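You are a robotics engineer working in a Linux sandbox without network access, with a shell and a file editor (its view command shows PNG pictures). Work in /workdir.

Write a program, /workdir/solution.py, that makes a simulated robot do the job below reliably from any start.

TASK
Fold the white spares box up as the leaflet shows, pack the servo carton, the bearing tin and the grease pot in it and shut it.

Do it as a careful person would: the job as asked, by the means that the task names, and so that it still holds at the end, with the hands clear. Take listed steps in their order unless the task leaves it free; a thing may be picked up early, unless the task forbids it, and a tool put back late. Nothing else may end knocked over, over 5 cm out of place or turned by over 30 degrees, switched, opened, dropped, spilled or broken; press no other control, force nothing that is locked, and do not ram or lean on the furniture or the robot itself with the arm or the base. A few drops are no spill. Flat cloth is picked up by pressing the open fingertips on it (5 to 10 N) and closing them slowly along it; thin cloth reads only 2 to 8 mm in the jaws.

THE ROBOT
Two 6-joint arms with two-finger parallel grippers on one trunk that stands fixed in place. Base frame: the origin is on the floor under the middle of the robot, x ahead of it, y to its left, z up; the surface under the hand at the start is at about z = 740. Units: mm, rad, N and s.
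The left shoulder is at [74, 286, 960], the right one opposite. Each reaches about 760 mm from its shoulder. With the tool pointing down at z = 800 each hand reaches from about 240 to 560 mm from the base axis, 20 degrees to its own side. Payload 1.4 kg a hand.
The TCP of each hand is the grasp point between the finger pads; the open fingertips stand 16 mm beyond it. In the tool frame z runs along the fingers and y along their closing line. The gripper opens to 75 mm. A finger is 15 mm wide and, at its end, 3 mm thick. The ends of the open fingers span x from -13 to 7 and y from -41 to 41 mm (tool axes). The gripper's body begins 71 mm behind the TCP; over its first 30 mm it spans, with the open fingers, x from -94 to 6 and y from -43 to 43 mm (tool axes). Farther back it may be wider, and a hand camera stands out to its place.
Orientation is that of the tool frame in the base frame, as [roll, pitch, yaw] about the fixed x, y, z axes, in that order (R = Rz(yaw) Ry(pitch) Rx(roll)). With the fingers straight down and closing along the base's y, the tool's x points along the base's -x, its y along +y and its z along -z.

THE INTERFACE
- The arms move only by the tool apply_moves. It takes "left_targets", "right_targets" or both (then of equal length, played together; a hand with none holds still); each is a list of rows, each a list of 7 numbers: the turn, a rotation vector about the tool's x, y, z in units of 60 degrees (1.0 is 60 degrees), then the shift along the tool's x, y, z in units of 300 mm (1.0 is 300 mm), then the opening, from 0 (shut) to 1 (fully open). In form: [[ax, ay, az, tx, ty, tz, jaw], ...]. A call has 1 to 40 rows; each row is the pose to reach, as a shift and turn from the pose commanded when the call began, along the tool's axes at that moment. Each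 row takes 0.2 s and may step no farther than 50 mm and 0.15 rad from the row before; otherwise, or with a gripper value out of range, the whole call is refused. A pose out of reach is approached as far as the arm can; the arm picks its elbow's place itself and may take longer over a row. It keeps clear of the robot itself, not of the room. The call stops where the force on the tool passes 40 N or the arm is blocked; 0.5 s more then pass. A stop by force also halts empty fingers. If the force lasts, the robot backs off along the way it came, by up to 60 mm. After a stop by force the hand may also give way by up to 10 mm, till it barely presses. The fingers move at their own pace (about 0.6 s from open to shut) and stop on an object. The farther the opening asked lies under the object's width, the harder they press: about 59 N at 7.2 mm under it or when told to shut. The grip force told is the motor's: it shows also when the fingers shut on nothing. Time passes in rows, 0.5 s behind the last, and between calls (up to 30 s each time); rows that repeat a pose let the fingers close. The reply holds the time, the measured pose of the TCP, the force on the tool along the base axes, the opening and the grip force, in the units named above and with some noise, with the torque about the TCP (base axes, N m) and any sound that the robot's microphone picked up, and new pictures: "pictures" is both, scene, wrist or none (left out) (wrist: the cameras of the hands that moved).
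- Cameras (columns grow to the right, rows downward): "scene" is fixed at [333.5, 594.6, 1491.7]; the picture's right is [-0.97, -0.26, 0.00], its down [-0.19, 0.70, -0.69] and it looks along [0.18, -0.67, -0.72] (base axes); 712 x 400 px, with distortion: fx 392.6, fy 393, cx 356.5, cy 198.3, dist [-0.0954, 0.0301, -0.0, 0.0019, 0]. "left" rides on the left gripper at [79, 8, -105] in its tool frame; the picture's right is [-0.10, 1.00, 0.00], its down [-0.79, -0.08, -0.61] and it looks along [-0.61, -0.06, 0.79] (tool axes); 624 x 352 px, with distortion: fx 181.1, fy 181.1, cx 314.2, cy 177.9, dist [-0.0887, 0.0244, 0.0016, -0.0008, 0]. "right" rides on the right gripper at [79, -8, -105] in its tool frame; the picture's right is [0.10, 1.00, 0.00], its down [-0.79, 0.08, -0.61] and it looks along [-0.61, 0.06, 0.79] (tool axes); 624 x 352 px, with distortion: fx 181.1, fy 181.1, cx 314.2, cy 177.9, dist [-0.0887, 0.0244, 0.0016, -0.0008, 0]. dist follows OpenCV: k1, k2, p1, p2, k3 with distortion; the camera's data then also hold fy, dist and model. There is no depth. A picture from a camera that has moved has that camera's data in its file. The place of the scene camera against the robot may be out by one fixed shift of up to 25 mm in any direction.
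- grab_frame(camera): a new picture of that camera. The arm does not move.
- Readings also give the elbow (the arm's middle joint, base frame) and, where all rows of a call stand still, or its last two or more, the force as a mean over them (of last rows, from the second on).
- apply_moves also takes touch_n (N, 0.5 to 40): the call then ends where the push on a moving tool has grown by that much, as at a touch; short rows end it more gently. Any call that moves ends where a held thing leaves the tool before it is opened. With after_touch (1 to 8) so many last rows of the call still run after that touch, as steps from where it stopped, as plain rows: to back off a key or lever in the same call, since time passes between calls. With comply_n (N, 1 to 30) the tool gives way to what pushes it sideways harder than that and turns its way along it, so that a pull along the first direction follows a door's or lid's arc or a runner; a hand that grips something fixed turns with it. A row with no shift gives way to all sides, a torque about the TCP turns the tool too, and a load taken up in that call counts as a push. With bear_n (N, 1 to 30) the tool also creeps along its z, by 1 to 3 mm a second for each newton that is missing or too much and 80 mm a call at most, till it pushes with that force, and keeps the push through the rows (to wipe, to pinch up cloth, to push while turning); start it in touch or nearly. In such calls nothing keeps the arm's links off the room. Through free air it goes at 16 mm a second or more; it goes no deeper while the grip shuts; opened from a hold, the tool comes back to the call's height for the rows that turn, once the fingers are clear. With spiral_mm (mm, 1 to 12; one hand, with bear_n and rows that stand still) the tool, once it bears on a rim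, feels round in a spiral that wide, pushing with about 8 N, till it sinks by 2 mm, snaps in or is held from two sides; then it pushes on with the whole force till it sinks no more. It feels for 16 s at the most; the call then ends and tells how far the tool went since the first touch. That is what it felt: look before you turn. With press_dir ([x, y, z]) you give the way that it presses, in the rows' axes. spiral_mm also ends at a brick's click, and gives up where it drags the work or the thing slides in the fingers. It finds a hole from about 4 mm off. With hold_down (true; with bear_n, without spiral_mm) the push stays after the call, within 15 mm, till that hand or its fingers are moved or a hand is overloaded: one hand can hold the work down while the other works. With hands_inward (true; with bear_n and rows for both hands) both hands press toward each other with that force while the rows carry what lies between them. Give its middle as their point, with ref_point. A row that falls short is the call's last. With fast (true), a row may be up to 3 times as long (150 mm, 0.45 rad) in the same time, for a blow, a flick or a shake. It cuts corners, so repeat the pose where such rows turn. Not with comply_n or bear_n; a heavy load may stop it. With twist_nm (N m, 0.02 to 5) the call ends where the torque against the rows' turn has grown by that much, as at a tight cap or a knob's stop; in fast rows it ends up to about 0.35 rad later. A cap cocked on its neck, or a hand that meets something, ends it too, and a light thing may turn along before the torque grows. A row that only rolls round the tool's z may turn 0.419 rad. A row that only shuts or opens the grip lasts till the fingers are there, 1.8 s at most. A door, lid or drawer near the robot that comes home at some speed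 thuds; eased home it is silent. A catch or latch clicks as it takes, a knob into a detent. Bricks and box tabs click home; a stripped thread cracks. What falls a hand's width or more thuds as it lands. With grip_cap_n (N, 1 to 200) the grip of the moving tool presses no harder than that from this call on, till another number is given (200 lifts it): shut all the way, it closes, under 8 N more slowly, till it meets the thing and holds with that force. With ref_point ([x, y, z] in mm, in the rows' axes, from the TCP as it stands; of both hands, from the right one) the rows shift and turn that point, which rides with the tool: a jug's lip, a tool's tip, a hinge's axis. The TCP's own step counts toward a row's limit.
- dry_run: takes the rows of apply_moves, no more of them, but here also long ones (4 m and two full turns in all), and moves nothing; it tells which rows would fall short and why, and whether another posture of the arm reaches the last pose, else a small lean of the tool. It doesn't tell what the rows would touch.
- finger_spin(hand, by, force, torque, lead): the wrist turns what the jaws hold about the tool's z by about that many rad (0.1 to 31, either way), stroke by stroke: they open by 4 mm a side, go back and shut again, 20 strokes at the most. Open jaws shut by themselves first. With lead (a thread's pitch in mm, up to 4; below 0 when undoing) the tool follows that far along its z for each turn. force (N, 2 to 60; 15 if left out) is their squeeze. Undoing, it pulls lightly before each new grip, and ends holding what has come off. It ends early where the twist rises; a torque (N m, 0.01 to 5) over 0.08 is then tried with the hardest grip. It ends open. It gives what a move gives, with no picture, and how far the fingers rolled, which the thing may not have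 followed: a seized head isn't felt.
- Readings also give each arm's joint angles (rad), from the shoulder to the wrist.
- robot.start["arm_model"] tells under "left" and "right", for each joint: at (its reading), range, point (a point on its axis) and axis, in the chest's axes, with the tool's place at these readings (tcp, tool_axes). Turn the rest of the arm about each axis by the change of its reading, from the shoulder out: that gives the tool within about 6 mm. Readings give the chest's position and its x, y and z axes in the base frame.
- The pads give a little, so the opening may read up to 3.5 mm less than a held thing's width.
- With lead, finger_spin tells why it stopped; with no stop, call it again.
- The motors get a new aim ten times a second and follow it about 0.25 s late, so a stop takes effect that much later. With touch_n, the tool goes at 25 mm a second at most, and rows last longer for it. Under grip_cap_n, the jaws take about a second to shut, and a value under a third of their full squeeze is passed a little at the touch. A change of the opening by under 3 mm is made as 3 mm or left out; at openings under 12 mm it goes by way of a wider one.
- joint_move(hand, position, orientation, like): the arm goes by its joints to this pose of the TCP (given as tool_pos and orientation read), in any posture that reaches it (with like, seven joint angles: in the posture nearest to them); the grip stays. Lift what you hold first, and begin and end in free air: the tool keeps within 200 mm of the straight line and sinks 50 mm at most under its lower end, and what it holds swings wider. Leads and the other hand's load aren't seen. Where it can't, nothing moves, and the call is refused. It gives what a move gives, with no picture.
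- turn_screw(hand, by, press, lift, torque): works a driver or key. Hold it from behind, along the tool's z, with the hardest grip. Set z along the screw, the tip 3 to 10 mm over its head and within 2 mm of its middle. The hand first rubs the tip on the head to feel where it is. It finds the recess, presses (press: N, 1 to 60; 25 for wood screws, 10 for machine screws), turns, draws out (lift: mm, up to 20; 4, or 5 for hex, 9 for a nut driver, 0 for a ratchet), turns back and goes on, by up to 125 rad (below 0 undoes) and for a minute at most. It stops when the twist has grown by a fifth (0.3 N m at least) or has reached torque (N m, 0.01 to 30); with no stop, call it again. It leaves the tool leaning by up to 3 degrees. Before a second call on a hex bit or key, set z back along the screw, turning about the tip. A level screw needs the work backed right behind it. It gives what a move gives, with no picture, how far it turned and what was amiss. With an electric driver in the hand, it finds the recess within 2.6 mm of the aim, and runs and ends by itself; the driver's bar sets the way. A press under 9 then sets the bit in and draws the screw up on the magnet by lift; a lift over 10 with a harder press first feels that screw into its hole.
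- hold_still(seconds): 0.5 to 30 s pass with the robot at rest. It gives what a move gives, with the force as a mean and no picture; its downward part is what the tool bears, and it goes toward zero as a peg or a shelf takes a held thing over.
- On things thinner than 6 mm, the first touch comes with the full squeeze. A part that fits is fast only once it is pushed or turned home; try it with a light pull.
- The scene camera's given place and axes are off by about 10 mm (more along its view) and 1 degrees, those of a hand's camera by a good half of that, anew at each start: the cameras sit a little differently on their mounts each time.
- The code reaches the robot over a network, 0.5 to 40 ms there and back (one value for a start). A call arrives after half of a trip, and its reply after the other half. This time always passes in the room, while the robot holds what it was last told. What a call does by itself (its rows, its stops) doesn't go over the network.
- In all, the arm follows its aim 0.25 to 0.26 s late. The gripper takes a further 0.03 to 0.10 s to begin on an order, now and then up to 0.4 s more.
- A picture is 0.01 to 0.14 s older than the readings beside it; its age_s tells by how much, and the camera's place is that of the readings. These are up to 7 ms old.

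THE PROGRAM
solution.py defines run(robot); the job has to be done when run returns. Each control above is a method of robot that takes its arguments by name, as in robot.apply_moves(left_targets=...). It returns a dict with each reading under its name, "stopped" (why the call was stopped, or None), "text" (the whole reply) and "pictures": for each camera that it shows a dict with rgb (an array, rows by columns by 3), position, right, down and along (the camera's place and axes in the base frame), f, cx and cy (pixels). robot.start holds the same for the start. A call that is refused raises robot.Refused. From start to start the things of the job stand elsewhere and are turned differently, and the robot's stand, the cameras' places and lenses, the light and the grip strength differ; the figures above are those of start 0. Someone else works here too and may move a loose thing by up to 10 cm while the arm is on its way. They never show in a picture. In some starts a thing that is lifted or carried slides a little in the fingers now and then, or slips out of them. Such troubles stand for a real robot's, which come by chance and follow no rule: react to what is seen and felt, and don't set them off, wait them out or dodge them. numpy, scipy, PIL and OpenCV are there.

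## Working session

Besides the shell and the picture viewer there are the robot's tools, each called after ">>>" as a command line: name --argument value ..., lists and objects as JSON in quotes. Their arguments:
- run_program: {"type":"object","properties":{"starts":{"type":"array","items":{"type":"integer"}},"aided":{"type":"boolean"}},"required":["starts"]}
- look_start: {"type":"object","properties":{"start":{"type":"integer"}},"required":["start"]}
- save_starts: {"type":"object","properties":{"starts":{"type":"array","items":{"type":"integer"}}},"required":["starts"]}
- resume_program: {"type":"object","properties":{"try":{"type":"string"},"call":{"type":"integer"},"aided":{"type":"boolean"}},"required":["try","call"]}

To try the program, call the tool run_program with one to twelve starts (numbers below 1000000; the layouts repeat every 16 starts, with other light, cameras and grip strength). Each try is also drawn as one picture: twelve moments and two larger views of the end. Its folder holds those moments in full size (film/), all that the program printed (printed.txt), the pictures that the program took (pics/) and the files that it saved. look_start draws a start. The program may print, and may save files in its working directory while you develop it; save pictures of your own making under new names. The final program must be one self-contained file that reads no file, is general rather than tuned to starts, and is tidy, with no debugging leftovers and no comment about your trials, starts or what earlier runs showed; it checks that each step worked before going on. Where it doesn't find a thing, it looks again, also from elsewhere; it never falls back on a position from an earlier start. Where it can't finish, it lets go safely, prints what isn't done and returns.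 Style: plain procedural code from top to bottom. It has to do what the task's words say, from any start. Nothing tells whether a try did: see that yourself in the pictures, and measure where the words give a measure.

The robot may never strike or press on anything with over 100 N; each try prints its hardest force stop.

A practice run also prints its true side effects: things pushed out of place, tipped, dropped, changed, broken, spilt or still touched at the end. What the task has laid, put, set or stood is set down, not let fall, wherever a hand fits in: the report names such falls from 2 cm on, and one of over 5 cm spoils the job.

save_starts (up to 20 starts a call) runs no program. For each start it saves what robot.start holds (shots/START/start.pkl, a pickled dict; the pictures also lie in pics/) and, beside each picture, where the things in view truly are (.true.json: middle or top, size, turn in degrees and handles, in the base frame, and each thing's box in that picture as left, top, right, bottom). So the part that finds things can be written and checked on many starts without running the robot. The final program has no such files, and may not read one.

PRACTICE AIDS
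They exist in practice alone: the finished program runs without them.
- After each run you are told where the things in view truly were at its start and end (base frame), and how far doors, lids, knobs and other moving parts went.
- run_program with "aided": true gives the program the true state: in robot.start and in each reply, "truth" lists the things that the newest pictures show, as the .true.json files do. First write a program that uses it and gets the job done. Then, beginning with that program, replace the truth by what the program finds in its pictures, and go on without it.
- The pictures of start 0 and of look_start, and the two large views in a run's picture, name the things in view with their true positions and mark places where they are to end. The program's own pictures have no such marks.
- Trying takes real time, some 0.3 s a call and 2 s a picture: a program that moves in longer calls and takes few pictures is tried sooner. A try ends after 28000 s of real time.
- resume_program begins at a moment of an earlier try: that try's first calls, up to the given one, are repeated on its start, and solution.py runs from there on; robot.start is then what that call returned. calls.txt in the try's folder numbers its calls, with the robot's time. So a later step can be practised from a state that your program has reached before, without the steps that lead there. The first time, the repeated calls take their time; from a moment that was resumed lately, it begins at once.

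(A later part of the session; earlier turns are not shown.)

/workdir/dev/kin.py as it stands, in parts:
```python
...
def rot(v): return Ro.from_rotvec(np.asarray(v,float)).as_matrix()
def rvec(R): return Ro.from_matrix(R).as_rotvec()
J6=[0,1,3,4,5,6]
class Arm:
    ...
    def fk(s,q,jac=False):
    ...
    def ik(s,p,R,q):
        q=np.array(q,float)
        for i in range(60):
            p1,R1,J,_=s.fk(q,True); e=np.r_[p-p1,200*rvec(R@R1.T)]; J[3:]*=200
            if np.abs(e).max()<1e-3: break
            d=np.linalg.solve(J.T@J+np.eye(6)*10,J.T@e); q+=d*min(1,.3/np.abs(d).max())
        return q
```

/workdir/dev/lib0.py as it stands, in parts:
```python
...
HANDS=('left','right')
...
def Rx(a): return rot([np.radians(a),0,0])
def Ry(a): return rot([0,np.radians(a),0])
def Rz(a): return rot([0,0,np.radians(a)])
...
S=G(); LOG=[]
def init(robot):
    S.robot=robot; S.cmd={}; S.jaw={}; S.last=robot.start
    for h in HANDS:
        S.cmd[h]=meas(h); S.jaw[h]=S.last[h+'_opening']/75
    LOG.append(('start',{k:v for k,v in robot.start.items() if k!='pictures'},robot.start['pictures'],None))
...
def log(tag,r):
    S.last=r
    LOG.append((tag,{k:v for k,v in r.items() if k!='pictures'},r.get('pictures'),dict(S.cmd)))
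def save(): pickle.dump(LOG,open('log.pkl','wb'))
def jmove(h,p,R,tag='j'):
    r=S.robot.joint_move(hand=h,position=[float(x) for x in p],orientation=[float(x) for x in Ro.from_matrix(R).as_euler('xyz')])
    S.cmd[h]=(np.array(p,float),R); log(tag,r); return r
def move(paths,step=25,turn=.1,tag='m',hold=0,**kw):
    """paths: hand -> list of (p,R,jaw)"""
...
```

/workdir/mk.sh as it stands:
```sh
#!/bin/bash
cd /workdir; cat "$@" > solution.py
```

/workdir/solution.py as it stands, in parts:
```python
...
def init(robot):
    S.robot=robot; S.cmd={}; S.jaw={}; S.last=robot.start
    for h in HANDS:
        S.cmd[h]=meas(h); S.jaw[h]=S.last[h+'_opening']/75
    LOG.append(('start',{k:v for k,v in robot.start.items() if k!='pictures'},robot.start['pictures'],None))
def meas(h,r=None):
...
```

```bash
cd /workdir; python3 - <<'E'
import sys; sys.path.insert(0,'dev')
from kin import *
import pickle
np.set_printoptions(precision=1,suppress=True,linewidth=150)
L=pickle.load(open('runs/003_start14/log.pkl','rb'))
st=L[0][1]
A={h:Arm(st,h) for h in ('left','right')}
prev={}
for i,(tag,r,pics,cmd) in enumerate(L):
    if not tag.startswith('cal'): continue
    h=tag[3:]
    ex=[l for l in r['text'].split('\n') if not l.startswith(('left_','right_','chest','clock')) and 'joints allow' not in l]
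    if ex: print(i,h,r[h+'_joint angles'],ex[0][:260])
    q=np.array(r[h+'_joint angles'])[J6]
    qc=A[h].ik(*cmd[h],q)
    if h=='right' and i<55: print(i,h[0],'cmd-meas',cmd[h][0]-r[h+'_tool_pos'],'dq',1000*(qc-q),'sg',np.sign(q-prev.get(h,q)).astype(int))
    prev[h]=q
E
```

```text
9 left [0.675, 1.009, 0.0, 0.754, 1.485, 1.637, 0.726] left hand out of reach, approached as far as the arm can: row 6 (row 6: joint 4 at its end (1 is at the shoulder); short by 13.0 mm and 0.14 rad)
10 left [0.686, 1.012, 0.0, 0.754, 1.487, 1.635, 0.726] left hand out of reach, approached as far as the arm can: row 2 (row 2: joint 4 at its end (1 is at the shoulder); short by 8.0 mm and 0.0 rad)
17 left [0.681, 1.197, 0.0, 0.377, 1.384, 1.337, 0.398] left hand out of reach, approached as far as the arm can: row 10 (row 10: joint 4 at its end (1 is at the shoulder); short by 12.0 mm and 0.157 rad)
40 r cmd-meas [ 23.7 155.1  -3.8] dq [  261.3   733.  -1200.    713.5  -104.8   415.8] sg [0 0 0 0 0 0]
41 r cmd-meas [  8.7 138.7   8. ] dq [ 323.   491.7 -784.6  555.6   82.8  469.9] sg [ 1 -1  1 -1 -1 -1]
42 r cmd-meas [ 13.1 141.4   1.8] dq [ 300.3  561.9 -884.6  597.1   77.4  455.3] sg [ 1  0 -1  0  1  1]
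43 r cmd-meas [ 11.8 128.4 -16.8] dq [ 383.9  277.9 -465.7  312.6  401.1  402.8] sg [-1 -1  1 -1 -1  1]
44 r cmd-meas [ 31.6 138.  -28.6] dq [ 226.6  429.6 -600.   296.6   44.8  409.9] sg [ 1  1 -1  1  1  1]
45 r cmd-meas [ 31.4 138.1 -26.6] dq [ 220.2  424.3 -600.   301.    41.7  403.2] sg [ 1 -1  1 -1 -1  1]
46 r cmd-meas [ 19.1 141.6  -3.4] dq [  242.3   719.1 -1162.2   857.5    70.4   428.7] sg [ 1 -1  1 -1  1  1]
47 r cmd-meas [  8.  142.    9.6] dq [ 378.1  129.  -254.4   55.6   79.4  602.9] sg [-1  1 -1  1 -1 -1]
48 r cmd-meas [  8.6 145.6  14.4] dq [ 390.   124.1 -271.3   59.7   77.3  625.4] sg [ 1 -1  1 -1 -1  1]
49 r cmd-meas [ -3.9 145.3  26.1] dq [ 504.3   -6.8 -130.    52.9  193.5  698.2] sg [-1 -1  1 -1  1 -1]
50 r cmd-meas [ 27.9 153.9   0.6] dq [ 408.6  557.1 -749.6  462.   261.7  512.7] sg [ 1 -1  1 -1  1  1]
51 r cmd-meas [ 26.9 155.3   3.3] dq [ 417.9  565.4 -755.5  461.6  255.6  522.3] sg [ 1 -1  1 -1  1  1]
52 r cmd-meas [ 22.5 132.7 -17.5] dq [  164.5  1002.6 -1800.   1211.8    21.9   352.1] sg [ 1  1 -1  1  1 -1]
53 r cmd-meas [ 27.4 147.5  -3.6] dq [ 328.8  311.  -518.9  108.7   61.   595.6] sg [-1  1 -1  1 -1  1]
54 r cmd-meas [ 30.8 147.5 -11.2] dq [ 304.4  407.5 -683.4  191.1   66.4  561.4] sg [ 1  1 -1  0 -1  1]
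```

```bash
cd /workdir; python3 - <<'E'
import sys; sys.path.insert(0,'dev')
from kin import *
import pickle
np.set_printoptions(precision=2,suppress=True,linewidth=150)
L=pickle.load(open('runs/003_start14/log.pkl','rb'))
for i in [1,2,4,36,37,38,39,40]:
    tag,r,pics,cmd=L[i]
    ex=[l for l in r['text'].split('\n') if not l.startswith(('left_','right_','chest','clock')) and 'joints allow' not in l]
    print(i,tag,ex,r.get('left_tool_pos'),cmd['left'][0],r.get('right_tool_pos'),cmd['right'][0])
print(list(L[9][1].keys()))
# reach map
st=L[0][1]; A=Arm(st,'left')
DOWN=np.diag([-1.,1.,-1.])
for z in (760,810,860,920):
  for lean in (-45,-30,-15,0,20,40):
    ok=[]
    for r in range(150,750,10):
        R=rot([0,-np.radians(lean),0])@DOWN; p=np.array([60+r,300,z])
        q=A.ik(p,R,[0,.8,1.4,.8,1.57,0]); p1,R1=A.fk(q)
        if np.linalg.norm(p1-p)<1 and (q>A.rng[:,0]+.04).all() and (q<A.rng[:,1]-.05).all(): ok.append(r)
    print(z,lean,(ok[0],ok[-1]) if ok else None,end=' | ')
  print()
E
```

```text
1 j [] [303.7, 382.0, 949.4] [300. 380. 950.] [323.4, -220.3, 992.5] [ 323.3 -220.4  992.5]
2 j [] [303.6, 381.7, 949.4] [300. 380. 950.] [301.5, -380.5, 949.9] [ 300. -380.  950.]
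4 m [] [406.0, 150.1, 876.8] [406.77 149.1  874.42] [301.2, -380.7, 949.7] [ 300. -380.  950.]
36 calleft [] [394.3, -9.0, 785.1] [358.17  26.35 823.19] [300.0, -380.4, 949.3] [ 300. -380.  950.]
37 calleft [] [394.1, -1.6, 783.5] [364.44  36.03 823.62] [300.0, -380.4, 949.3] [ 300. -380.  950.]
38 m ["left hand out of reach, approached as far as the arm can: row 15 (row 15: the arm would meet the robot's body; short by 24.0 mm and 0.052 rad)"] [246.0, 205.4, 779.6] [300. 380. 950.] [299.9, -380.4, 949.3] [ 300. -380.  950.]
39 m ['right hand out of reach, approached as far as the arm can: row 9 (row 9: joint 4 at its end (1 is at the shoulder); short by 23.0 mm and 0.035 rad)'] [246.4, 205.4, 779.5] [300. 380. 950.] [339.3, -192.7, 952.0] [376.35 -27.02 954.09]
40 calright [] [246.3, 205.4, 779.5] [300. 380. 950.] [352.6, -182.1, 897.9] [376.35 -27.02 894.09]
['stopped', 'text', 'clock', 'left_tool_pos', 'left_orientation', 'left_force', 'left_torque', 'left_opening', 'left_grip_force', 'left_joint angles', 'left_elbow', 'left hand out of reach, approached as far as the arm can', 'right_tool_pos', 'right_orientation', 'right_force', 'right_torque', 'right_opening', 'right_grip_force', 'right_joint angles', 'right_elbow', "left joints allow a turn about the tool's z of", 'chest position', 'chest axes', 'truth']
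760 -45 (150, 270) | 760 -30 (150, 340) | 760 -15 (150, 420) | 760 0 (150, 490) | 760 20 (150, 570) | 760 40 (240, 650) | 
810 -45 (150, 240) | 810 -30 (150, 320) | 810 -15 (150, 410) | 810 0 (150, 480) | 810 20 (150, 570) | 810 40 (220, 650) | 
860 -45 (150, 200) | 860 -30 (150, 290) | 860 -15 (150, 380) | 860 0 (150, 460) | 860 20 (150, 550) | 860 40 (150, 640) | 
920 -45 None | 920 -30 (150, 210) | 920 -15 (150, 320) | 920 0 (150, 430) | 920 20 (150, 530) | 920 40 (150, 620) | 
```

```bash
cd /workdir
cat > dev/cam.py <<'E'
import numpy as np
def proj(p,P):
    R=np.array([p['right'],p['down'],p['along']]); q=(P-p['position'])@R.T
    z=np.maximum(q[...,2],1)
    x=q[...,0]/z; y=q[...,1]/z; k1,k2,p1,p2,k3=p['dist']; r=x*x+y*y
    g=1+k1*r+k2*r*r
    return np.stack([p['f']*(x*g+2*p1*x*y+p2*(r+2*x*x))+p['cx'],p['fy']*(y*g+p1*(r+2*y*y)+2*p2*x*y)+p['cy']],-1)
E
python3 - <<'E'
import sys; sys.path.insert(0,'dev')
from cam import *
import cv2,pickle,json
out=[]
for i in range(16):
    d=pickle.load(open(f'shots/{i}/start.pkl','rb')); p=d['pictures']['scene']
    Y,X=np.meshgrid(np.arange(600,-450,-3.),np.arange(850,50,-3.))
    uv=proj(p,np.stack([X,Y,742+0*X],-1)).astype(np.float32)
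    im=cv2.remap(p['rgb'],uv[...,0],uv[...,1],cv2.INTER_LINEAR)
    f=lambda x,y:(int((600-y)/3),int((850-x)/3))
    for s in (1,-1): cv2.circle(im,f(60,300*s),163,(0,255,0),1)
    for x in range(200,800,100): cv2.line(im,f(x,600),f(x,570),(255,255,0)); cv2.line(im,f(x,8),f(x,-8),(255,255,0))
    cv2.putText(im,str(i),(20,20),0,.6,(0,255,255),2)
    out.append(im)
cv2.imwrite('pics/a.png',np.vstack([np.hstack(out[4*k:4*k+4]) for k in range(4)])[...,::-1])
E
```

```text
(no output)
```

View /workdir/pics/a.png

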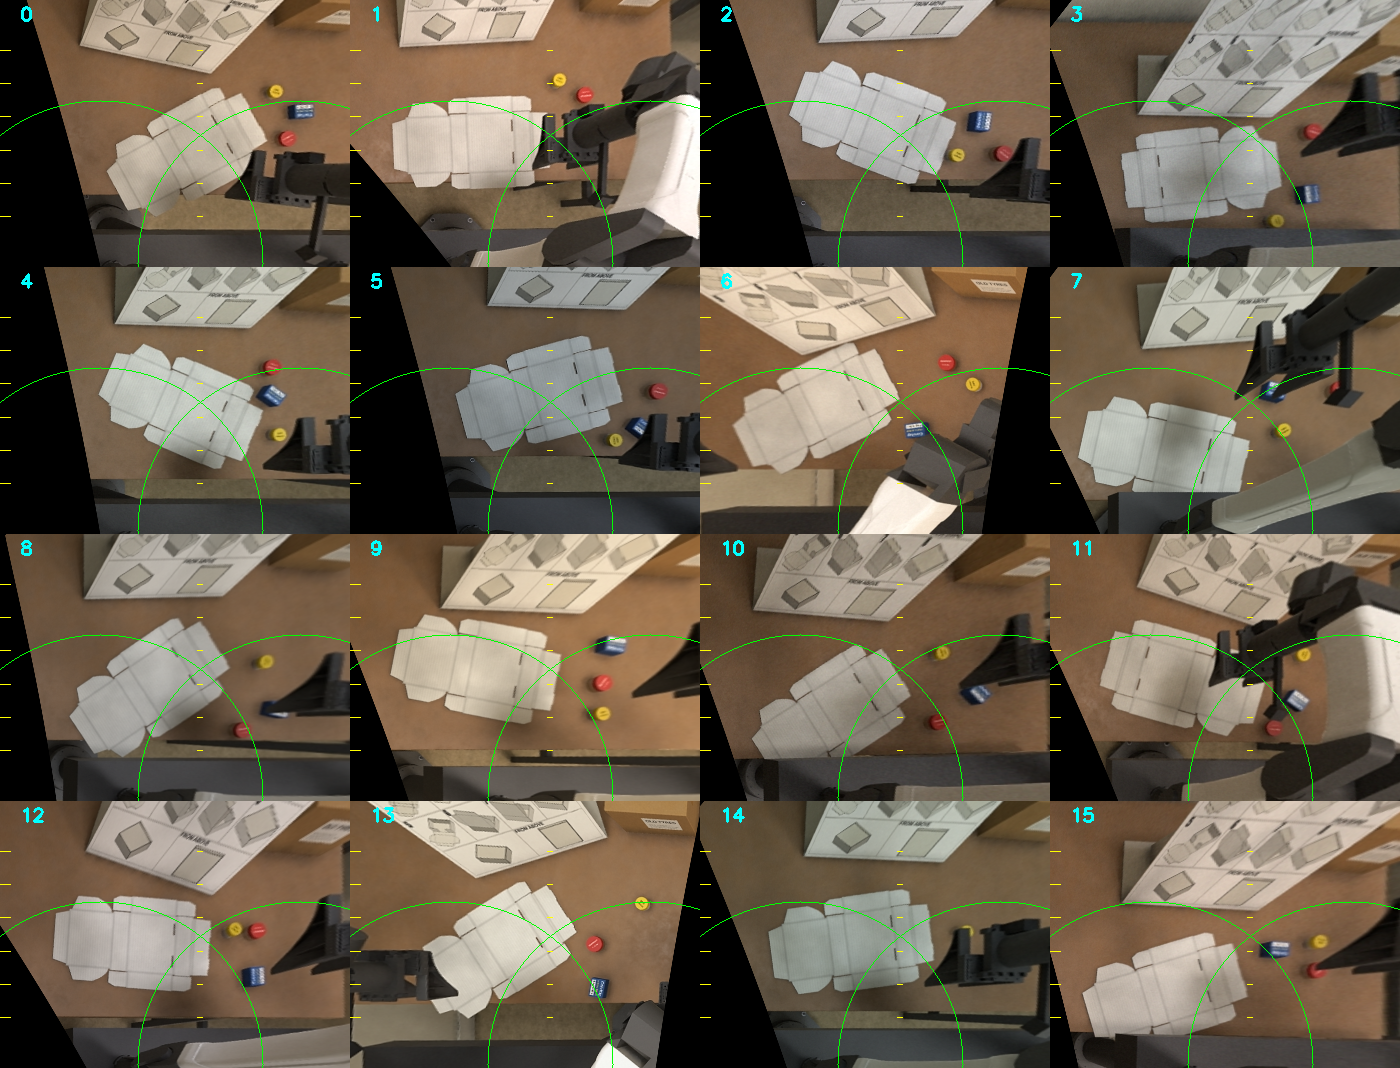

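```bash
cd /workdir; cat > dev/flat.py <<'E'
import numpy as np, cv2
from kin import rot,rvec
from cam import proj
HALF=[(0,-180.5),(32,-180.5),(33,-184),(66,-184),(67,-180.5),(85.3,-180.5),(87.9,-132),(90.9,-125),(93.4,-129.5),(131,-129.5),(139.5,-112),(140.5,-71),(141.5,-70),(141.5,70),(140.5,71),(139.5,112),(131,129.5),(93.4,129.5),(88,131),(100,137),(113,152),(128.5,179.5),(128.5,240),(87.5,257),(87,263),(81.3,263),(70,306),(0,306)]
def outline(half=HALF): return np.array(half+[(-x,y) for x,y in half[::-1]],float)
def samples(poly,ds=4):
    P=[];T=[]
    for a,b in zip(poly[:-1],poly[1:]):
        l=np.linalg.norm(b-a)
        if l<9: continue
        n=max(1,int((l-4)/ds))
        for s in (np.arange(n)+.5)/n*(l-4)+2: P.append(a+(b-a)*s/l); T.append((b-a)/l)
    return np.array(P),np.array(T)
def white(rgb):
    f=cv2.GaussianBlur(rgb.astype(np.float32),(0,0),.7); return f[...,2]
def samp(im,uv): return cv2.remap(im,uv[...,0].astype(np.float32),uv[...,1].astype(np.float32),cv2.INTER_LINEAR,borderMode=cv2.BORDER_REPLICATE)
def moved(p,x):
    q=dict(p); Q=rot(x[3:]/100)
    q['position']=p['position']+x[:3]
    for k in('right','down','along'): q[k]=Q@p[k]
    return q
def fitcam(p,c,yaw,half=HALF):
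    B=rot([0,0,yaw]); P,T=samples(outline(half)); N=np.c_[T[:,1],-T[:,0],0*T[:,0]]@B.T
    P=np.c_[P,0*P[:,0]]@B.T+[c[0],c[1],743]; T=np.c_[T,0*T[:,0]]@B.T
    im=white(p['rgb']); H,W=im.shape; x=np.zeros(6)
    for rng in (25,18,12,8,5,3,3,3):
        q=moved(p,x); uv=proj(q,P); t=proj(q,P+T)-uv; t/=np.linalg.norm(t,axis=1)[:,None]+1e-9; n=np.c_[t[:,1],-t[:,0]]
        n*=np.sign(np.sum((proj(q,P+N)-uv)*n,1))[:,None]
        d=(P-q['position']); cosv=d@q['along']/np.linalg.norm(d,axis=1)
        ok=(cosv>.4)&(uv[:,0]>3)&(uv[:,0]<W-4)&(uv[:,1]>3)&(uv[:,1]<H-4)
        s=np.arange(-rng-2,rng+2.1,.5); pr=samp(im,uv[:,None]+s[None,:,None]*n[:,None])
        g=pr[:,:-4]-pr[:,4:]; g=g*(samp(p['rgb'][...,0],uv[:,None]+(s[2:-2]+2.5)[None,:,None]*n[:,None])>70)
        k=np.argmax(g[:,1:-1],1)+1; i=np.arange(len(k)); a,b,e=g[i,k-1],g[i,k],g[i,k+1]
        off=s[2:-2][k]+.25*(a-e)/np.minimum(a-2*b+e,-1e-3); ok&=b>18
        J=np.stack([np.sum((proj(moved(p,x+np.eye(6)[j]*.1),P)-uv)*n,1)/.1 for j in range(6)],1)
        dx=np.zeros(6)
        for it in range(6):
            r=off-J@dx; w=ok/(1+(r/(rng/4))**2)**2
            Hh=J.T@(w[:,None]*J)+np.eye(6)*.02
            dx=np.linalg.solve(Hh,J.T@(w*off)-.02*x)
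        x+=dx
    return moved(p,x),x,int((ok&(np.abs(r)<1)).sum()),int(ok.sum()),np.sqrt(np.diag(np.linalg.inv(Hh)))
E
python3 - <<'E'
import sys; sys.path.insert(0,'dev')
from flat import *
from kin import *
import pickle
np.set_printoptions(precision=1,suppress=True,linewidth=150)
L=pickle.load(open('runs/003_start14/log.pkl','rb'))
X,Y=np.meshgrid(np.arange(-5,150,.25),np.arange(315,-195,-.25))
acc=np.zeros(X.shape); wt=np.zeros(X.shape)+1e-9
res=[]
for i,(tag,r,pics,cmd) in enumerate(L):
    if not tag.startswith('cal'): continue
    h=tag[3:]; p=pics[h]
    c,yaw=((424,61),np.radians(8.2)) if i<22 else ((449,46),np.radians(9.3))
    if i in(21,22,23): continue
    q,x,n,m,sd=fitcam(p,c,yaw)
    if n>.75*m and n>60 and sd.max()<1.5:
        res.append((i,h,c,yaw,q,r))
        B=rot([0,0,yaw])
        for sg in (1,-1):
            P=np.stack([sg*X,Y,0*X],-1)@B.T+[c[0],c[1],743]; uv=proj(q,P); d=P-q['position']; D=np.linalg.norm(d,axis=2)
            v=samp(p['rgb'][...,2].astype(np.float32),uv); rr=samp(cv2.erode(p['rgb'][...,0],np.ones((9,9))),uv)
            w=(d@q['along']/D>.5)*(uv[...,0]>2)*(uv[...,0]<621)*(uv[...,1]>2)*(uv[...,1]<349)*(rr>50)*(d[...,2]/D)**4/D**4
            acc+=w*v; wt+=w
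        Rm=Ro.from_euler('xyz',r[h+'_orientation']).as_matrix(); pm=np.array(r[h+'_tool_pos'])
        tip=pm+Rm@[0,0,16]; tt=q['position']+rot(x[3:]/100)@(tip-p['position'])
        if len(res)%2: print(i,h[0],n,m,'tip err',tt-tip,'rot(tool) deg',Rm.T@np.degrees(x[3:]/100),sd.max().round(1))
pickle.dump(res,open('dev/res.pkl','wb'))
im=np.clip(acc/wt*1.3,0,255).astype(np.uint8); im=cv2.cvtColor(im,cv2.COLOR_GRAY2BGR)
for x,y in HALF: cv2.circle(im,(int((x+5)*4),int((315-y)*4)),2,(0,0,255),-1)
for y in range(-190,320,10): cv2.line(im,(0,(315-y)*4),(20 if y%50 else 40,(315-y)*4),(255,0,0))
cv2.imwrite('pics/a.png',np.hstack([im[:1020],im[1020:]]))
E
```

```text
5 l 119 123 tip err [ 8.3 13.7 -9. ] rot(tool) deg [-0.5  2.8  0.5] 1.1
10 l 235 256 tip err [  7.7  14.4 -13.3] rot(tool) deg [-1.9  2.1 -0.4] 0.6
18 l 211 219 tip err [19.4  9.7 -3.2] rot(tool) deg [-1.2  1.3  0.4] 0.6
20 l 216 238 tip err [  4.4   9.5 -14.3] rot(tool) deg [-2.4  1.1 -0.4] 0.7
25 l 133 159 tip err [  5.9   7.7 -15.1] rot(tool) deg [-2.2  2.4 -1.1] 0.5
29 l 169 183 tip err [  8.1   2.7 -16.4] rot(tool) deg [-2.   2.6 -1.5] 0.5
32 l 175 179 tip err [  4.7   4.6 -15.6] rot(tool) deg [-0.1  3.1 -0.9] 1.0
37 l 166 178 tip err [  4.8  14.9 -18. ] rot(tool) deg [-3.  -1.   0.3] 0.7
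44 r 279 297 tip err [ 12.4  13.4 -15.1] rot(tool) deg [ 0.1 -4.9 -1.9] 0.8
46 r 187 205 tip err [15.2 12.3 -4. ] rot(tool) deg [-1.1 -3.8  0.6] 1.1
48 r 281 284 tip err [  9.   10.  -15.2] rot(tool) deg [ 1.7 -3.3 -2.6] 1.1
52 r 214 246 tip err [  8.6  14.3 -10.2] rot(tool) deg [ 1.8 -4.2  1.4] 0.8
54 r 269 281 tip err [  7.8  13.1 -14.5] rot(tool) deg [ 1.  -3.6 -3. ] 1.1
56 r 298 309 tip err [ 2.5 20.6 -5.1] rot(tool) deg [ 3.4 -2.8 -1.5] 0.9
58 r 243 271 tip err [10.2 16.4 -8.5] rot(tool) deg [-0.5 -4.3  0.4] 0.6
60 r 291 320 tip err [ 4.3 19.5  7.5] rot(tool) deg [ 2.8 -3.3 -2. ] 0.3
62 r 121 125 tip err [  6.9  14.2 -12.4] rot(tool) deg [ 3.2 -3.1  0.7] 1.2
64 r 227 235 tip err [  5.2  16.9 -12.3] rot(tool) deg [ 3.8 -1.7 -2. ] 1.4
67 r 272 283 tip err [13.7 12.7 -4.7] rot(tool) deg [ 0.2 -4.4 -1.4] 1.1
```

View /workdir/pics/a.png

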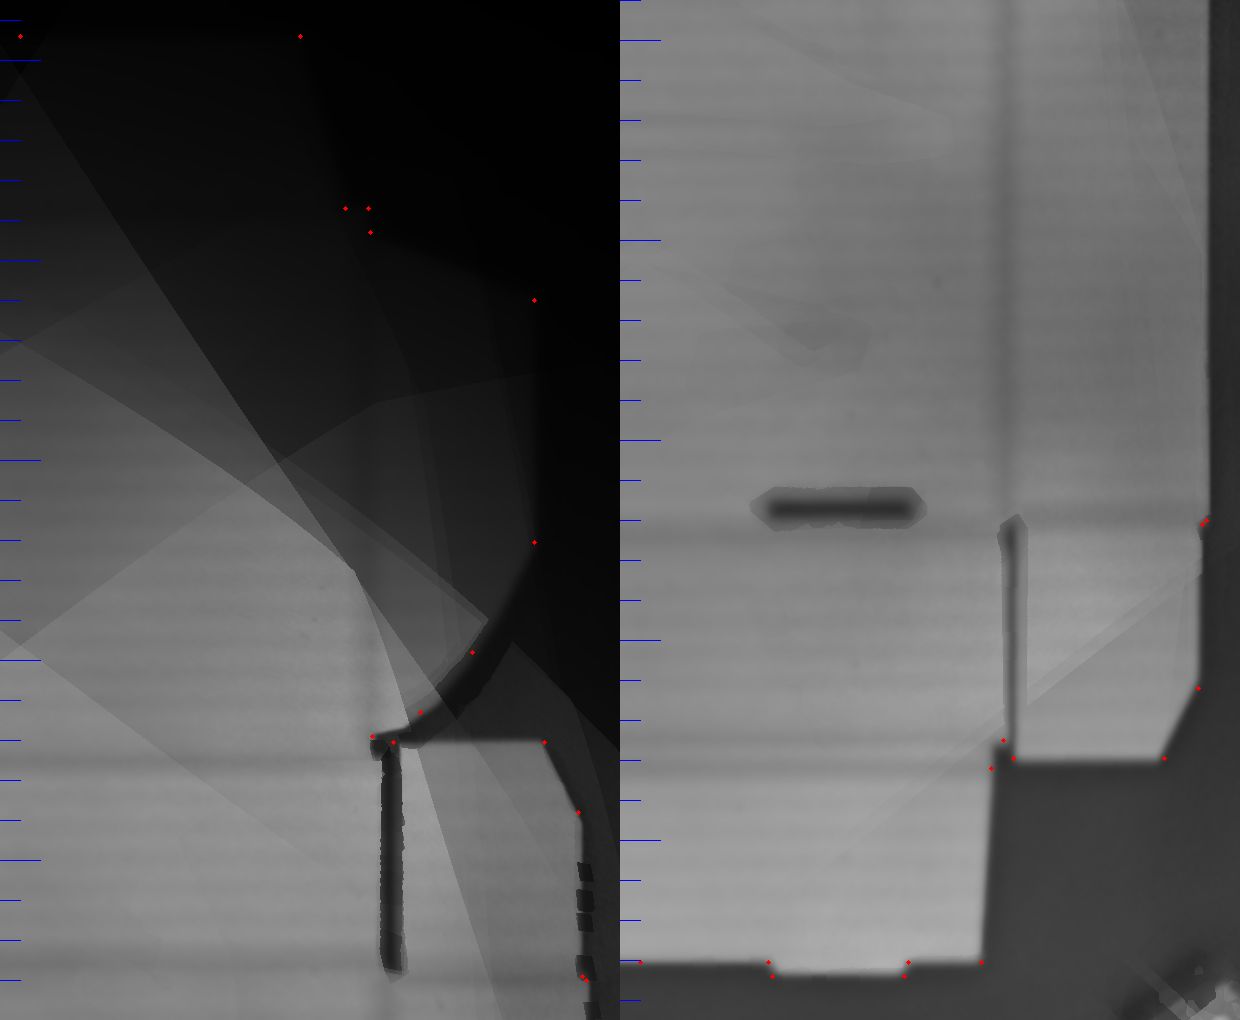

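```bash
cd /workdir; cat > dev/fitarm.py <<'E'
import sys; sys.path.insert(0,'dev')
from flat import *
from kin import *
import pickle
from scipy.optimize import least_squares
np.set_printoptions(precision=1,suppress=True,linewidth=150)
L=pickle.load(open('runs/003_start14/log.pkl','rb')); res=pickle.load(open('dev/res.pkl','rb'))
def tau(A,q):
    p,R,J,P=A.fk(q,True); ax=J[3:].T
    ms=[(1.47,(P[1]+P[2])/2,1),(1.0,(P[2]+P[3])/2,2),(.47,P[3]*.3+P[4]*.7,3),(.4,P[5],4),(.6,p+R@[-40,0,-80],5)]
    return np.array([sum(np.cross(c-P[j],[0,0,-9.81*m])@ax[j] for m,c,k in ms if k>=j) for j in range(6)])/1000
for h in('left','right'):
    A=Arm(L[0][1],h); D=[]
    for i,hh,c,yaw,cam,r in res:
        if hh!=h: continue
        Rm=Ro.from_euler('xyz',r[h+'_orientation']).as_matrix(); pm=np.array(r[h+'_tool_pos'])
        q=A.ik(pm,Rm,np.array(r[h+'_joint angles'])[J6]); p=L[i][2][h]
        qp=np.array(L[i-1][1][h+'_joint angles'])[J6]
        Rc=np.array([p['right'],p['down'],p['along']]).T; Rt=np.array([cam['right'],cam['down'],cam['along']]).T
        D.append((q,tau(A,q),np.sign(q-qp),Rm.T@(p['position']-pm),Rm.T@Rc,cam['position'],Rt,i))
    print(h,len(D),'tau mean',np.mean([d[1] for d in D],0),'sd',np.std([d[1] for d in D],0))
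    def f(x,mode):
        out=[]
        for q,t,sg,pc,Rc,pt,Rt,i in D:
            p,R=A.fk(q+x[:6]/1e3+(mode>=1)*x[12:18]/1e3*t+(mode>=2)*x[18:24]/1e3*sg+(mode>=3)*x[24:30]/1e3*np.tanh(t/.05))
            pcam=p+R@(pc+x[6:9]); Rcam=R@rot(x[9:12]/1e3)@Rc
            v=Rc.T@([0,0,16]-pc)
            out+=list(pcam+Rcam@v-pt-Rt@v)+list(rvec(Rcam@Rt.T)*150)
        return np.r_[out,x/np.r_[[40]*6,[5]*3,[10]*3,[20]*6,[10]*6,[10]*6]]
    for mode in range(4):
        s=least_squares(f,np.zeros(30),args=(mode,),loss='soft_l1'); e=s.fun[:-30].reshape(-1,6)
        print(mode,'rms',np.sqrt((e**2).mean(0)),'\n  ',s.x[:6],s.x[6:12],s.x[12:18],s.x[18:24],s.x[24:])
E
python3 dev/fitarm.py; python3 - <<'E'
import pickle,cv2,numpy as np,sys
sys.path.insert(0,'dev')
from cam import *
from scipy.spatial.transform import Rotation as Ro
L=pickle.load(open('runs/003_start14/log.pkl','rb'))
rows=[]
for h,ids in(('left',[5,6,8]),):
    for i in ids:
        tag,r,pics,cmd=L[i]; p=pics[h]; im=(255*(p['rgb']/255.)**.6).astype(np.uint8)
        rows.append(cv2.resize(im[140:300,170:460],None,fx=2.4,fy=2.4,interpolation=cv2.INTER_CUBIC))
        print(r[h+'_opening'])
for i in range(3):
  for s in range(3):
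    pass
cv2.imwrite('pics/a.png',np.vstack([np.hstack(rows[:2]),np.hstack([rows[2],rows[2]*0])])[...,::-1])
for s in range(0,16,3):
    d=pickle.load(open(f'shots/{s}/start.pkl','rb'))
    for h in('left','right'):
        p=d['pictures'][h]; Rm=Ro.from_euler('xyz',d[h+'_orientation']).as_matrix()
        print(s,h,np.round(Rm.T@(p['position']-d[h+'_tool_pos']),1),np.round(Rm.T@p['along'],3),p['f'],p['cx'],p['cy'],p['dist'][:2])
E
```

```text
left 15 tau mean [ 0.   9.8  4.6  0.4 -0.1 -0. ] sd [0.  1.3 0.3 0.3 0.1 0. ]
0 rms [3.  2.4 2.3 1.  1.  1. ] 
   [-19.2  31.2 -30.3  47.8   3.6  -8.9] [-6.3  0.1  9.5 -0.4  4.5  0.5] [0. 0. 0. 0. 0. 0.] [0. 0. 0. 0. 0. 0.] [0. 0. 0. 0. 0. 0.]
1 rms [2.5 2.2 2.3 1.2 0.7 1. ] 
   [-19.5  32.3 -49.4  45.8   1.8 -10. ] [-6.6  0.3 11.8 -2.6  4.8  0.4] [-0.  -0.7  4.1 16.4 -5.8 -0.3] [0. 0. 0. 0. 0. 0.] [0. 0. 0. 0. 0. 0.]
2 rms [2.1 1.9 2.4 1.2 0.8 0.8] 
   [-19.6  42.1 -47.4  40.6   0.8 -11.3] [-6.4  0.3  9.1 -3.5  3.6  0.4] [ 0.  -0.9  3.2 14.4 -5.4 -1. ] [-4.  -0.8 -0.4  2.2 -1.1 -3.6] [0. 0. 0. 0. 0. 0.]
3 rms [2.1 1.8 2.4 1.1 0.7 0.8] 
   [-19.4  39.3 -45.9  40.3   0.1 -11.2] [-6.6  0.3  9.3 -3.9  3.   0.4] [ -0.   -0.8   3.5  17.6 -10.5  -0.8] [-4.1 -0.9 -0.2  2.7 -1.3 -3.7] [-0.   1.8 -1.9 -1.6  1.2 -4.4]
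right 23 tau mean [ 0.   8.2  4.6  0.4  0.1 -0. ] sd [0.  1.6 0.3 0.4 0.2 0. ]
0 rms [1.8 1.9 2.5 0.4 0.9 0.5] 
   [ 16.4 -35.   57.2 -94.6   4.8   3.5] [-6.6  3.  11.5  4.4 -5.8 -0.8] [0. 0. 0. 0. 0. 0.] [0. 0. 0. 0. 0. 0.] [0. 0. 0. 0. 0. 0.]
1 rms [1.  1.7 0.9 0.6 1.4 0.6] 
   [ 15.  -77.1  60.9 -88.3   4.6   3. ] [-6.9  3.3 13.2  2.2 -6.1 -1. ] [-0.   4.3 -0.7  1.6 20.4  2.8] [0. 0. 0. 0. 0. 0.] [0. 0. 0. 0. 0. 0.]
2 rms [1.  1.7 0.9 0.6 1.4 0.5] 
   [ 15.  -76.3  62.  -87.7   5.9   2.9] [-7.   3.5 13.1  1.4 -7.6 -1.1] [-0.   4.3 -0.9  0.3 19.2  2.5] [-0.9 -1.4 -1.4 -1.6 -1.1 -1.7] [0. 0. 0. 0. 0. 0.]
3 rms [0.8 1.6 0.9 0.7 1.3 0.5] 
   [ 15.3 -74.4  60.2 -86.6   5.8   3.3] [-6.8  3.4 13.2  1.9 -7.8 -1. ] [ 0.   4.4 -1.3 -2.8 31.4  1.3] [-0.8 -1.5 -1.2 -1.4 -0.6 -1.2] [ 0.  -2.3  2.1  2.6 -2.9  8.6]
0.0
38.0
75.2
0 left [  78.9    8.5 -104.8] [-0.608 -0.061  0.791] 181.1 314.2 177.9 [-0.0887  0.0244]
0 right [  79.5   -7.8 -104.6] [-0.609  0.059  0.791] 181.1 314.2 177.9 [-0.0887  0.0244]
3 left [  79.1    8.3 -104.5] [-0.611 -0.06   0.789] 181.1 314.2 177.9 [-0.0887  0.0244]
3 right [  77.1   -7.2 -101.5] [-0.61   0.058  0.79 ] 181.1 314.2 177.9 [-0.0887  0.0244]
6 left [  79.5    8.1 -104.7] [-0.608 -0.059  0.792] 181.1 314.2 177.9 [-0.0887  0.0244]
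6 right [  79.2   -8.1 -104.7] [-0.609  0.059  0.791] 181.1 314.2 177.9 [-0.0887  0.0244]
9 left [  78.4    7.6 -104.6] [-0.608 -0.059  0.792] 181.1 314.2 177.9 [-0.0887  0.0244]
9 right [  79.1   -7.5 -104.9] [-0.608  0.06   0.792] 181.1 314.2 177.9 [-0.0887  0.0244]
12 left [  79.1    7.3 -104.7] [-0.61 -0.06  0.79] 181.1 314.2 177.9 [-0.0887  0.0244]
12 right [  78.6   -7.9 -104.2] [-0.61   0.061  0.79 ] 181.1 314.2 177.9 [-0.0887  0.0244]
15 left [  78.5    8.2 -104.6] [-0.609 -0.058  0.791] 181.1 314.2 177.9 [-0.0887  0.0244]
15 right [  79.4   -7.6 -104.6] [-0.609  0.06   0.791] 181.1 314.2 177.9 [-0.0887  0.0244]
```

View /workdir/pics/a.png

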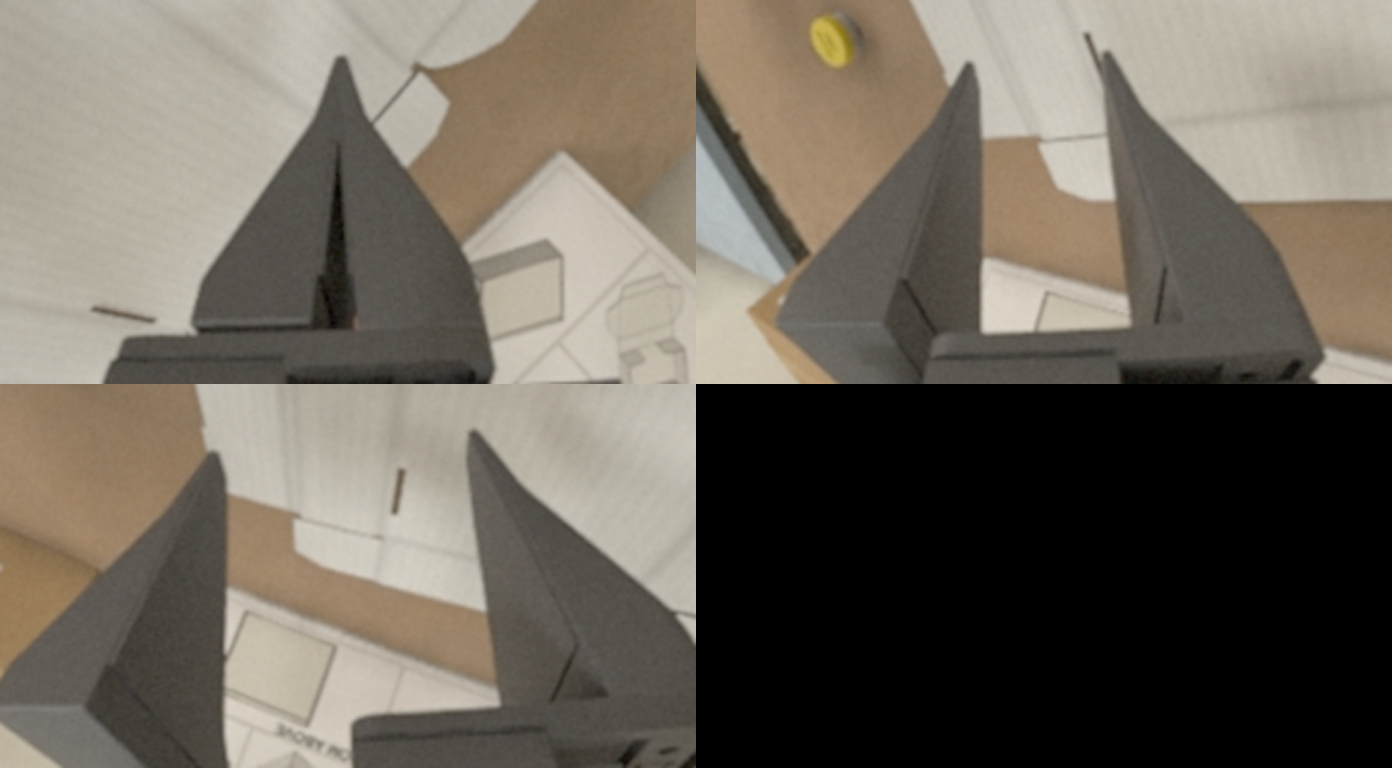

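```bash
cd /workdir; python3 - <<'E'
import pickle,cv2,numpy as np,sys
sys.path.insert(0,'dev')
from cam import *
from scipy.spatial.transform import Rotation as Ro
rows=[]
for s in range(16):
    d=pickle.load(open(f'shots/{s}/start.pkl','rb'))
    for h in('left','right'):
        p=d['pictures'][h]; Rm=Ro.from_euler('xyz',d[h+'_orientation']).as_matrix()
        im=(255*(p['rgb']/255.)**.6).astype(np.uint8)
        im=cv2.resize(im[140:200,235:405],None,fx=2,fy=2,interpolation=cv2.INTER_CUBIC)
        for y in(-39,39):
            uv=proj(p,np.array(d[h+'_tool_pos'])+Rm@[2,y,16]); cv2.circle(im,(int((uv[0]-235)*2+1),int((uv[1]-140)*2+1)),2,(255,0,0),-1)
        rows.append(im)
cv2.imwrite('pics/a.png',np.vstack([np.hstack(rows[4*k:4*k+4]) for k in range(8)])[...,::-1])
E
```

```text
(no output)
```

View /workdir/pics/a.png

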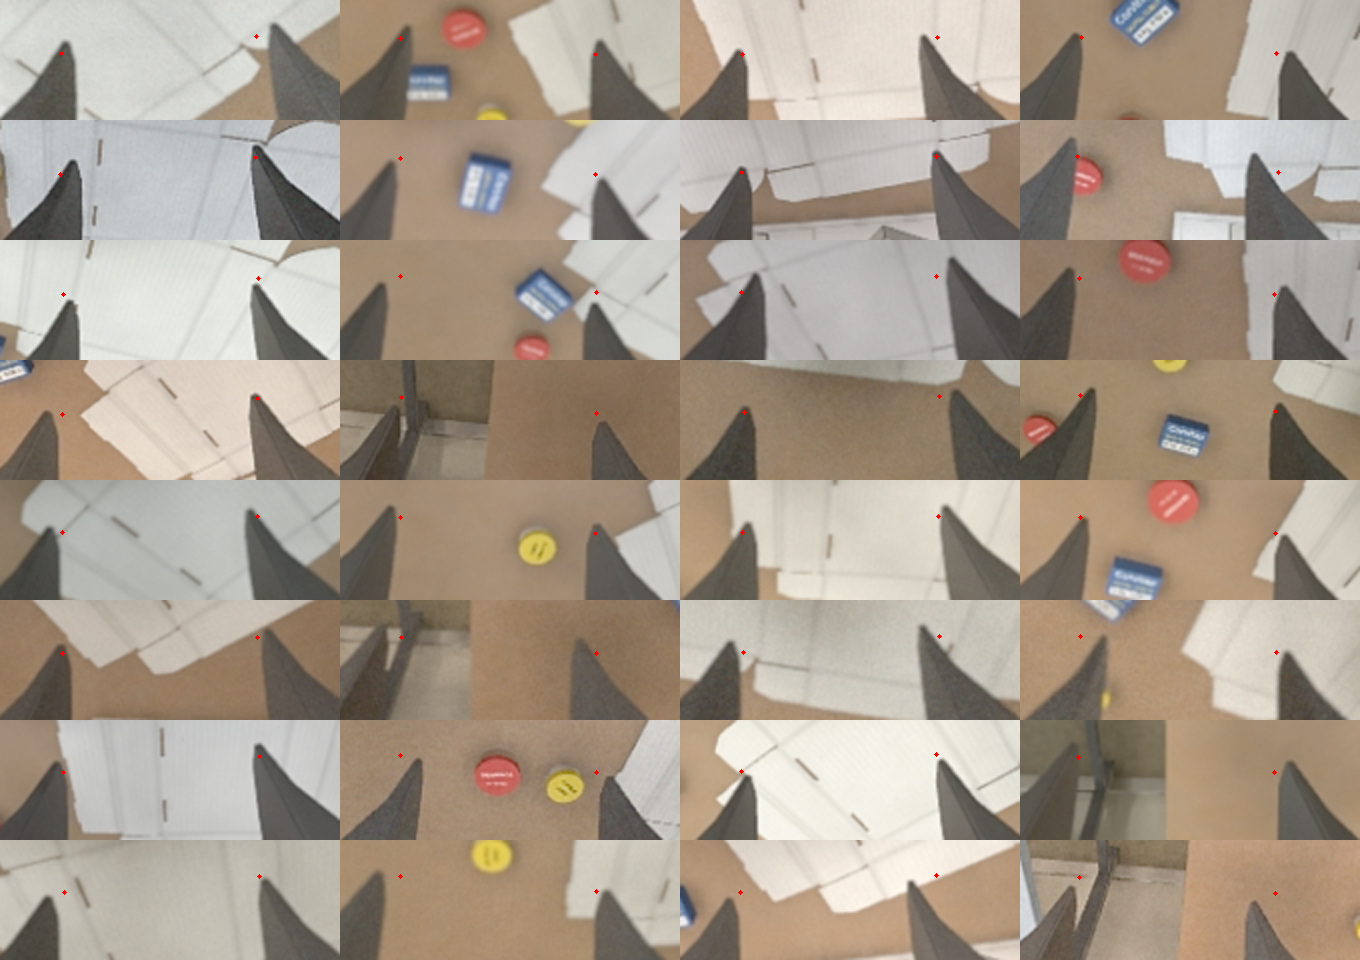

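```bash
cd /workdir
cat > dev/e2.py <<'E'
def run(robot):
    init(robot)
    A={h:Arm(robot.start,h) for h in HANDS}
    rng=np.random.default_rng(2)
    def ok(h,p,R):
        a=A[h]; q=a.ik(p,R,a.q0)
        return np.linalg.norm(a.fk(q)[0]-p)<1 and (q>a.rng[:,0]+.15).all() and (q<a.rng[:,1]-.12).all()
    for h in HANDS: jmove(h,[330,300 if h=='left' else -300,900],DOWN)
    for i in range(14):
        T={}
        for h in HANDS:
            sg=1 if h=='left' else -1
            while 1:
                p=np.array([rng.uniform(320,500),rng.uniform(150,330)*sg,rng.uniform(840,900)])
                R=Rx(rng.uniform(-20,20))@Ry(rng.uniform(-20,10))@Rz(rng.uniform(-40,40))@DOWN
                if ok(h,p,R): break
            T[h]=(p,R)
        move({h:[T[h]+(1,)] for h in HANDS},step=[10,25,45][i%3],turn=[.04,.1,.14][i%3],tag='fast%d'%(i%3))
        if i%2==0: move({h:[T[h]+(1,)] for h in HANDS},hold=4,tag='hold')
        d=rng.normal(size=3); d/=np.linalg.norm(d)
        for k in range(1,4): move({h:[(T[h][0]+d*k*6,T[h][1],1)] for h in HANDS},step=3,tag='small')
    # look at the other hand
    jmove('right',[400,-90,850],Rz(0)@DOWN)
    move({'right':[S.cmd['right']+(0,)]},hold=3)
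    jmove('left',[380,110,900],Rz(-90)@Ry(-25)@DOWN)
    move({'left':[S.cmd['left']+(1,)]},hold=1,pictures='wrist',tag='side')
    move({'right':[(S.cmd['right'][0],Rz(90)@DOWN,1)]},hold=3)
    move({'left':[S.cmd['left']+(1,)]},hold=1,pictures='both',tag='side')
    save()
E
./mk.sh dev/kin.py dev/lib0.py dev/e2.py
```

```text
(no output)
```

>>> run_program --starts '[14]'

```text
start 14: the program ran to its end; ended at 110 s after 71 calls; force stops 0; side effects: none; picture: runs/004_start14/film.png
truly, at the start (base frame, mm): white spares box middle [424.0, 61.0, 741.0], turned 8.0 degrees; servo carton middle [335.0, -195.0, 750.0], turned 60.0 degrees; white spares box inside top [424.0, 63.0, 743.0], turned 8.0 degrees; bearing tin middle [350.0, -319.0, 749.0], turned 143.0 degrees; grease pot middle [445.0, -208.0, 750.0], turned 8.0 degrees; white spares box left side middle [308.0, 45.0, 741.0], turned to 0.0 degrees (shut 90.0, open 0.0); white spares box left back ear middle [295.0, 143.0, 741.0], turned to 0.0 degrees (shut 90.0, open 0.0); white spares box left front ear middle [322.0, -54.0, 741.0], turned to -0.0 degrees (shut 90.0, open 0.0); white spares box back wall middle [410.0, 160.0, 741.0], turned to -0.0 degrees (shut 90.0, open 0.0); white spares box left lid wing middle [291.0, 242.0, 741.0], turned to 0.0 degrees (shut 90.0, open 0.0); white spares box front wall middle [438.0, -38.0, 741.0], turned to -0.0 degrees (shut 90.0, open 0.0); white spares box wall top middle [442.0, -66.0, 741.0], turned to -0.0 degrees (shut 90.0, open 0.0); white spares box inner wall middle [446.0, -94.0, 741.0], turned to -0.0 degrees (shut 90.0, open 0.0); white spares box lid middle [397.0, 253.0, 741.0], turned to 0.0 degrees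 (shut 90.0, open 0.0); white spares box right side middle [540.0, 77.0, 741.0], turned to 0.0 degrees (shut 90.0, open 0.0); white spares box right back ear middle [526.0, 176.0, 741.0], turned to 0.0 degrees (shut 90.0, open 0.0)
truly, at the end (base frame, mm): white spares box middle [424.0, 61.0, 741.0], turned 8.0 degrees; servo carton middle [335.0, -195.0, 750.0], turned 60.0 degrees; white spares box inside top [424.0, 63.0, 743.0], turned 8.0 degrees; bearing tin middle [350.0, -319.0, 749.0], turned 143.0 degrees; grease pot middle [445.0, -208.0, 750.0], turned 8.0 degrees; white spares box wall top middle [442.0, -66.0, 741.0], turned to -0.0 degrees (shut 90.0, open 0.0); white spares box inner wall middle [446.0, -94.0, 741.0], turned to -0.0 degrees (shut 90.0, open 0.0); white spares box front wall middle [438.0, -38.0, 741.0], turned to -0.0 degrees (shut 90.0, open 0.0); white spares box left front ear middle [322.0, -54.0, 741.0], turned to -0.0 degrees (shut 90.0, open 0.0); white spares box back wall middle [410.0, 160.0, 741.0], turned to -0.0 degrees (shut 90.0, open 0.0); white spares box left back ear middle [295.0, 143.0, 741.0], turned to 0.0 degrees (shut 90.0, open 0.0); white spares box left side middle [308.0, 45.0, 741.0], turned to 0.0 degrees (shut 90.0, open 0.0); white spares box right front ear middle [554.0, -22.0, 741.0], turned to -0.0 degrees (shut 90.0, open 0.0); white spares box lid middle [397.0, 253.0, 741.0], turned to 0.0 degrees (shut 90.0, open 0.0); white spares box left lid wing middle [291.0, 242.0, 741.0], turned to 0.0 degrees (shut 90.0, open 0.0); white spares box right back ear middle [526.0, 176.0, 741.0], turned to 0.0 degrees (shut 90.0, open 0.0)
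truly, parts that move: white spares box left side turns from 90 (shut) to 0 (open) degrees: 0 at the start, 0 to 0 on the way, 0 at the end; white spares box left back ear turns from 90 (shut) to 0 (open) degrees: 0 at the start, 0 to 0 on the way, 0 at the end; white spares box left front ear turns from 90 (shut) to 0 (open) degrees: -0 at the start, -0 to -0 on the way, -0 at the end; white spares box back wall turns from 90 (shut) to 0 (open) degrees: -0 at the start, -0 to -0 on the way, -0 at the end; white spares box left lid wing turns from 90 (shut) to 0 (open) degrees: 0 at the start, 0 to 0 on the way, 0 at the end; white spares box front wall turns from 90 (shut) to 0 (open) degrees: -0 at the start, -0 to -0 on the way, -0 at the end; white spares box wall top turns from 90 (shut) to 0 (open) degrees: -0 at the start, -0 to -0 on the way, -0 at the end; white spares box inner wall turns from 90 (shut) to 0 (open) degrees: -0 at the start, -0 to -0 on the way, -0 at the end
```

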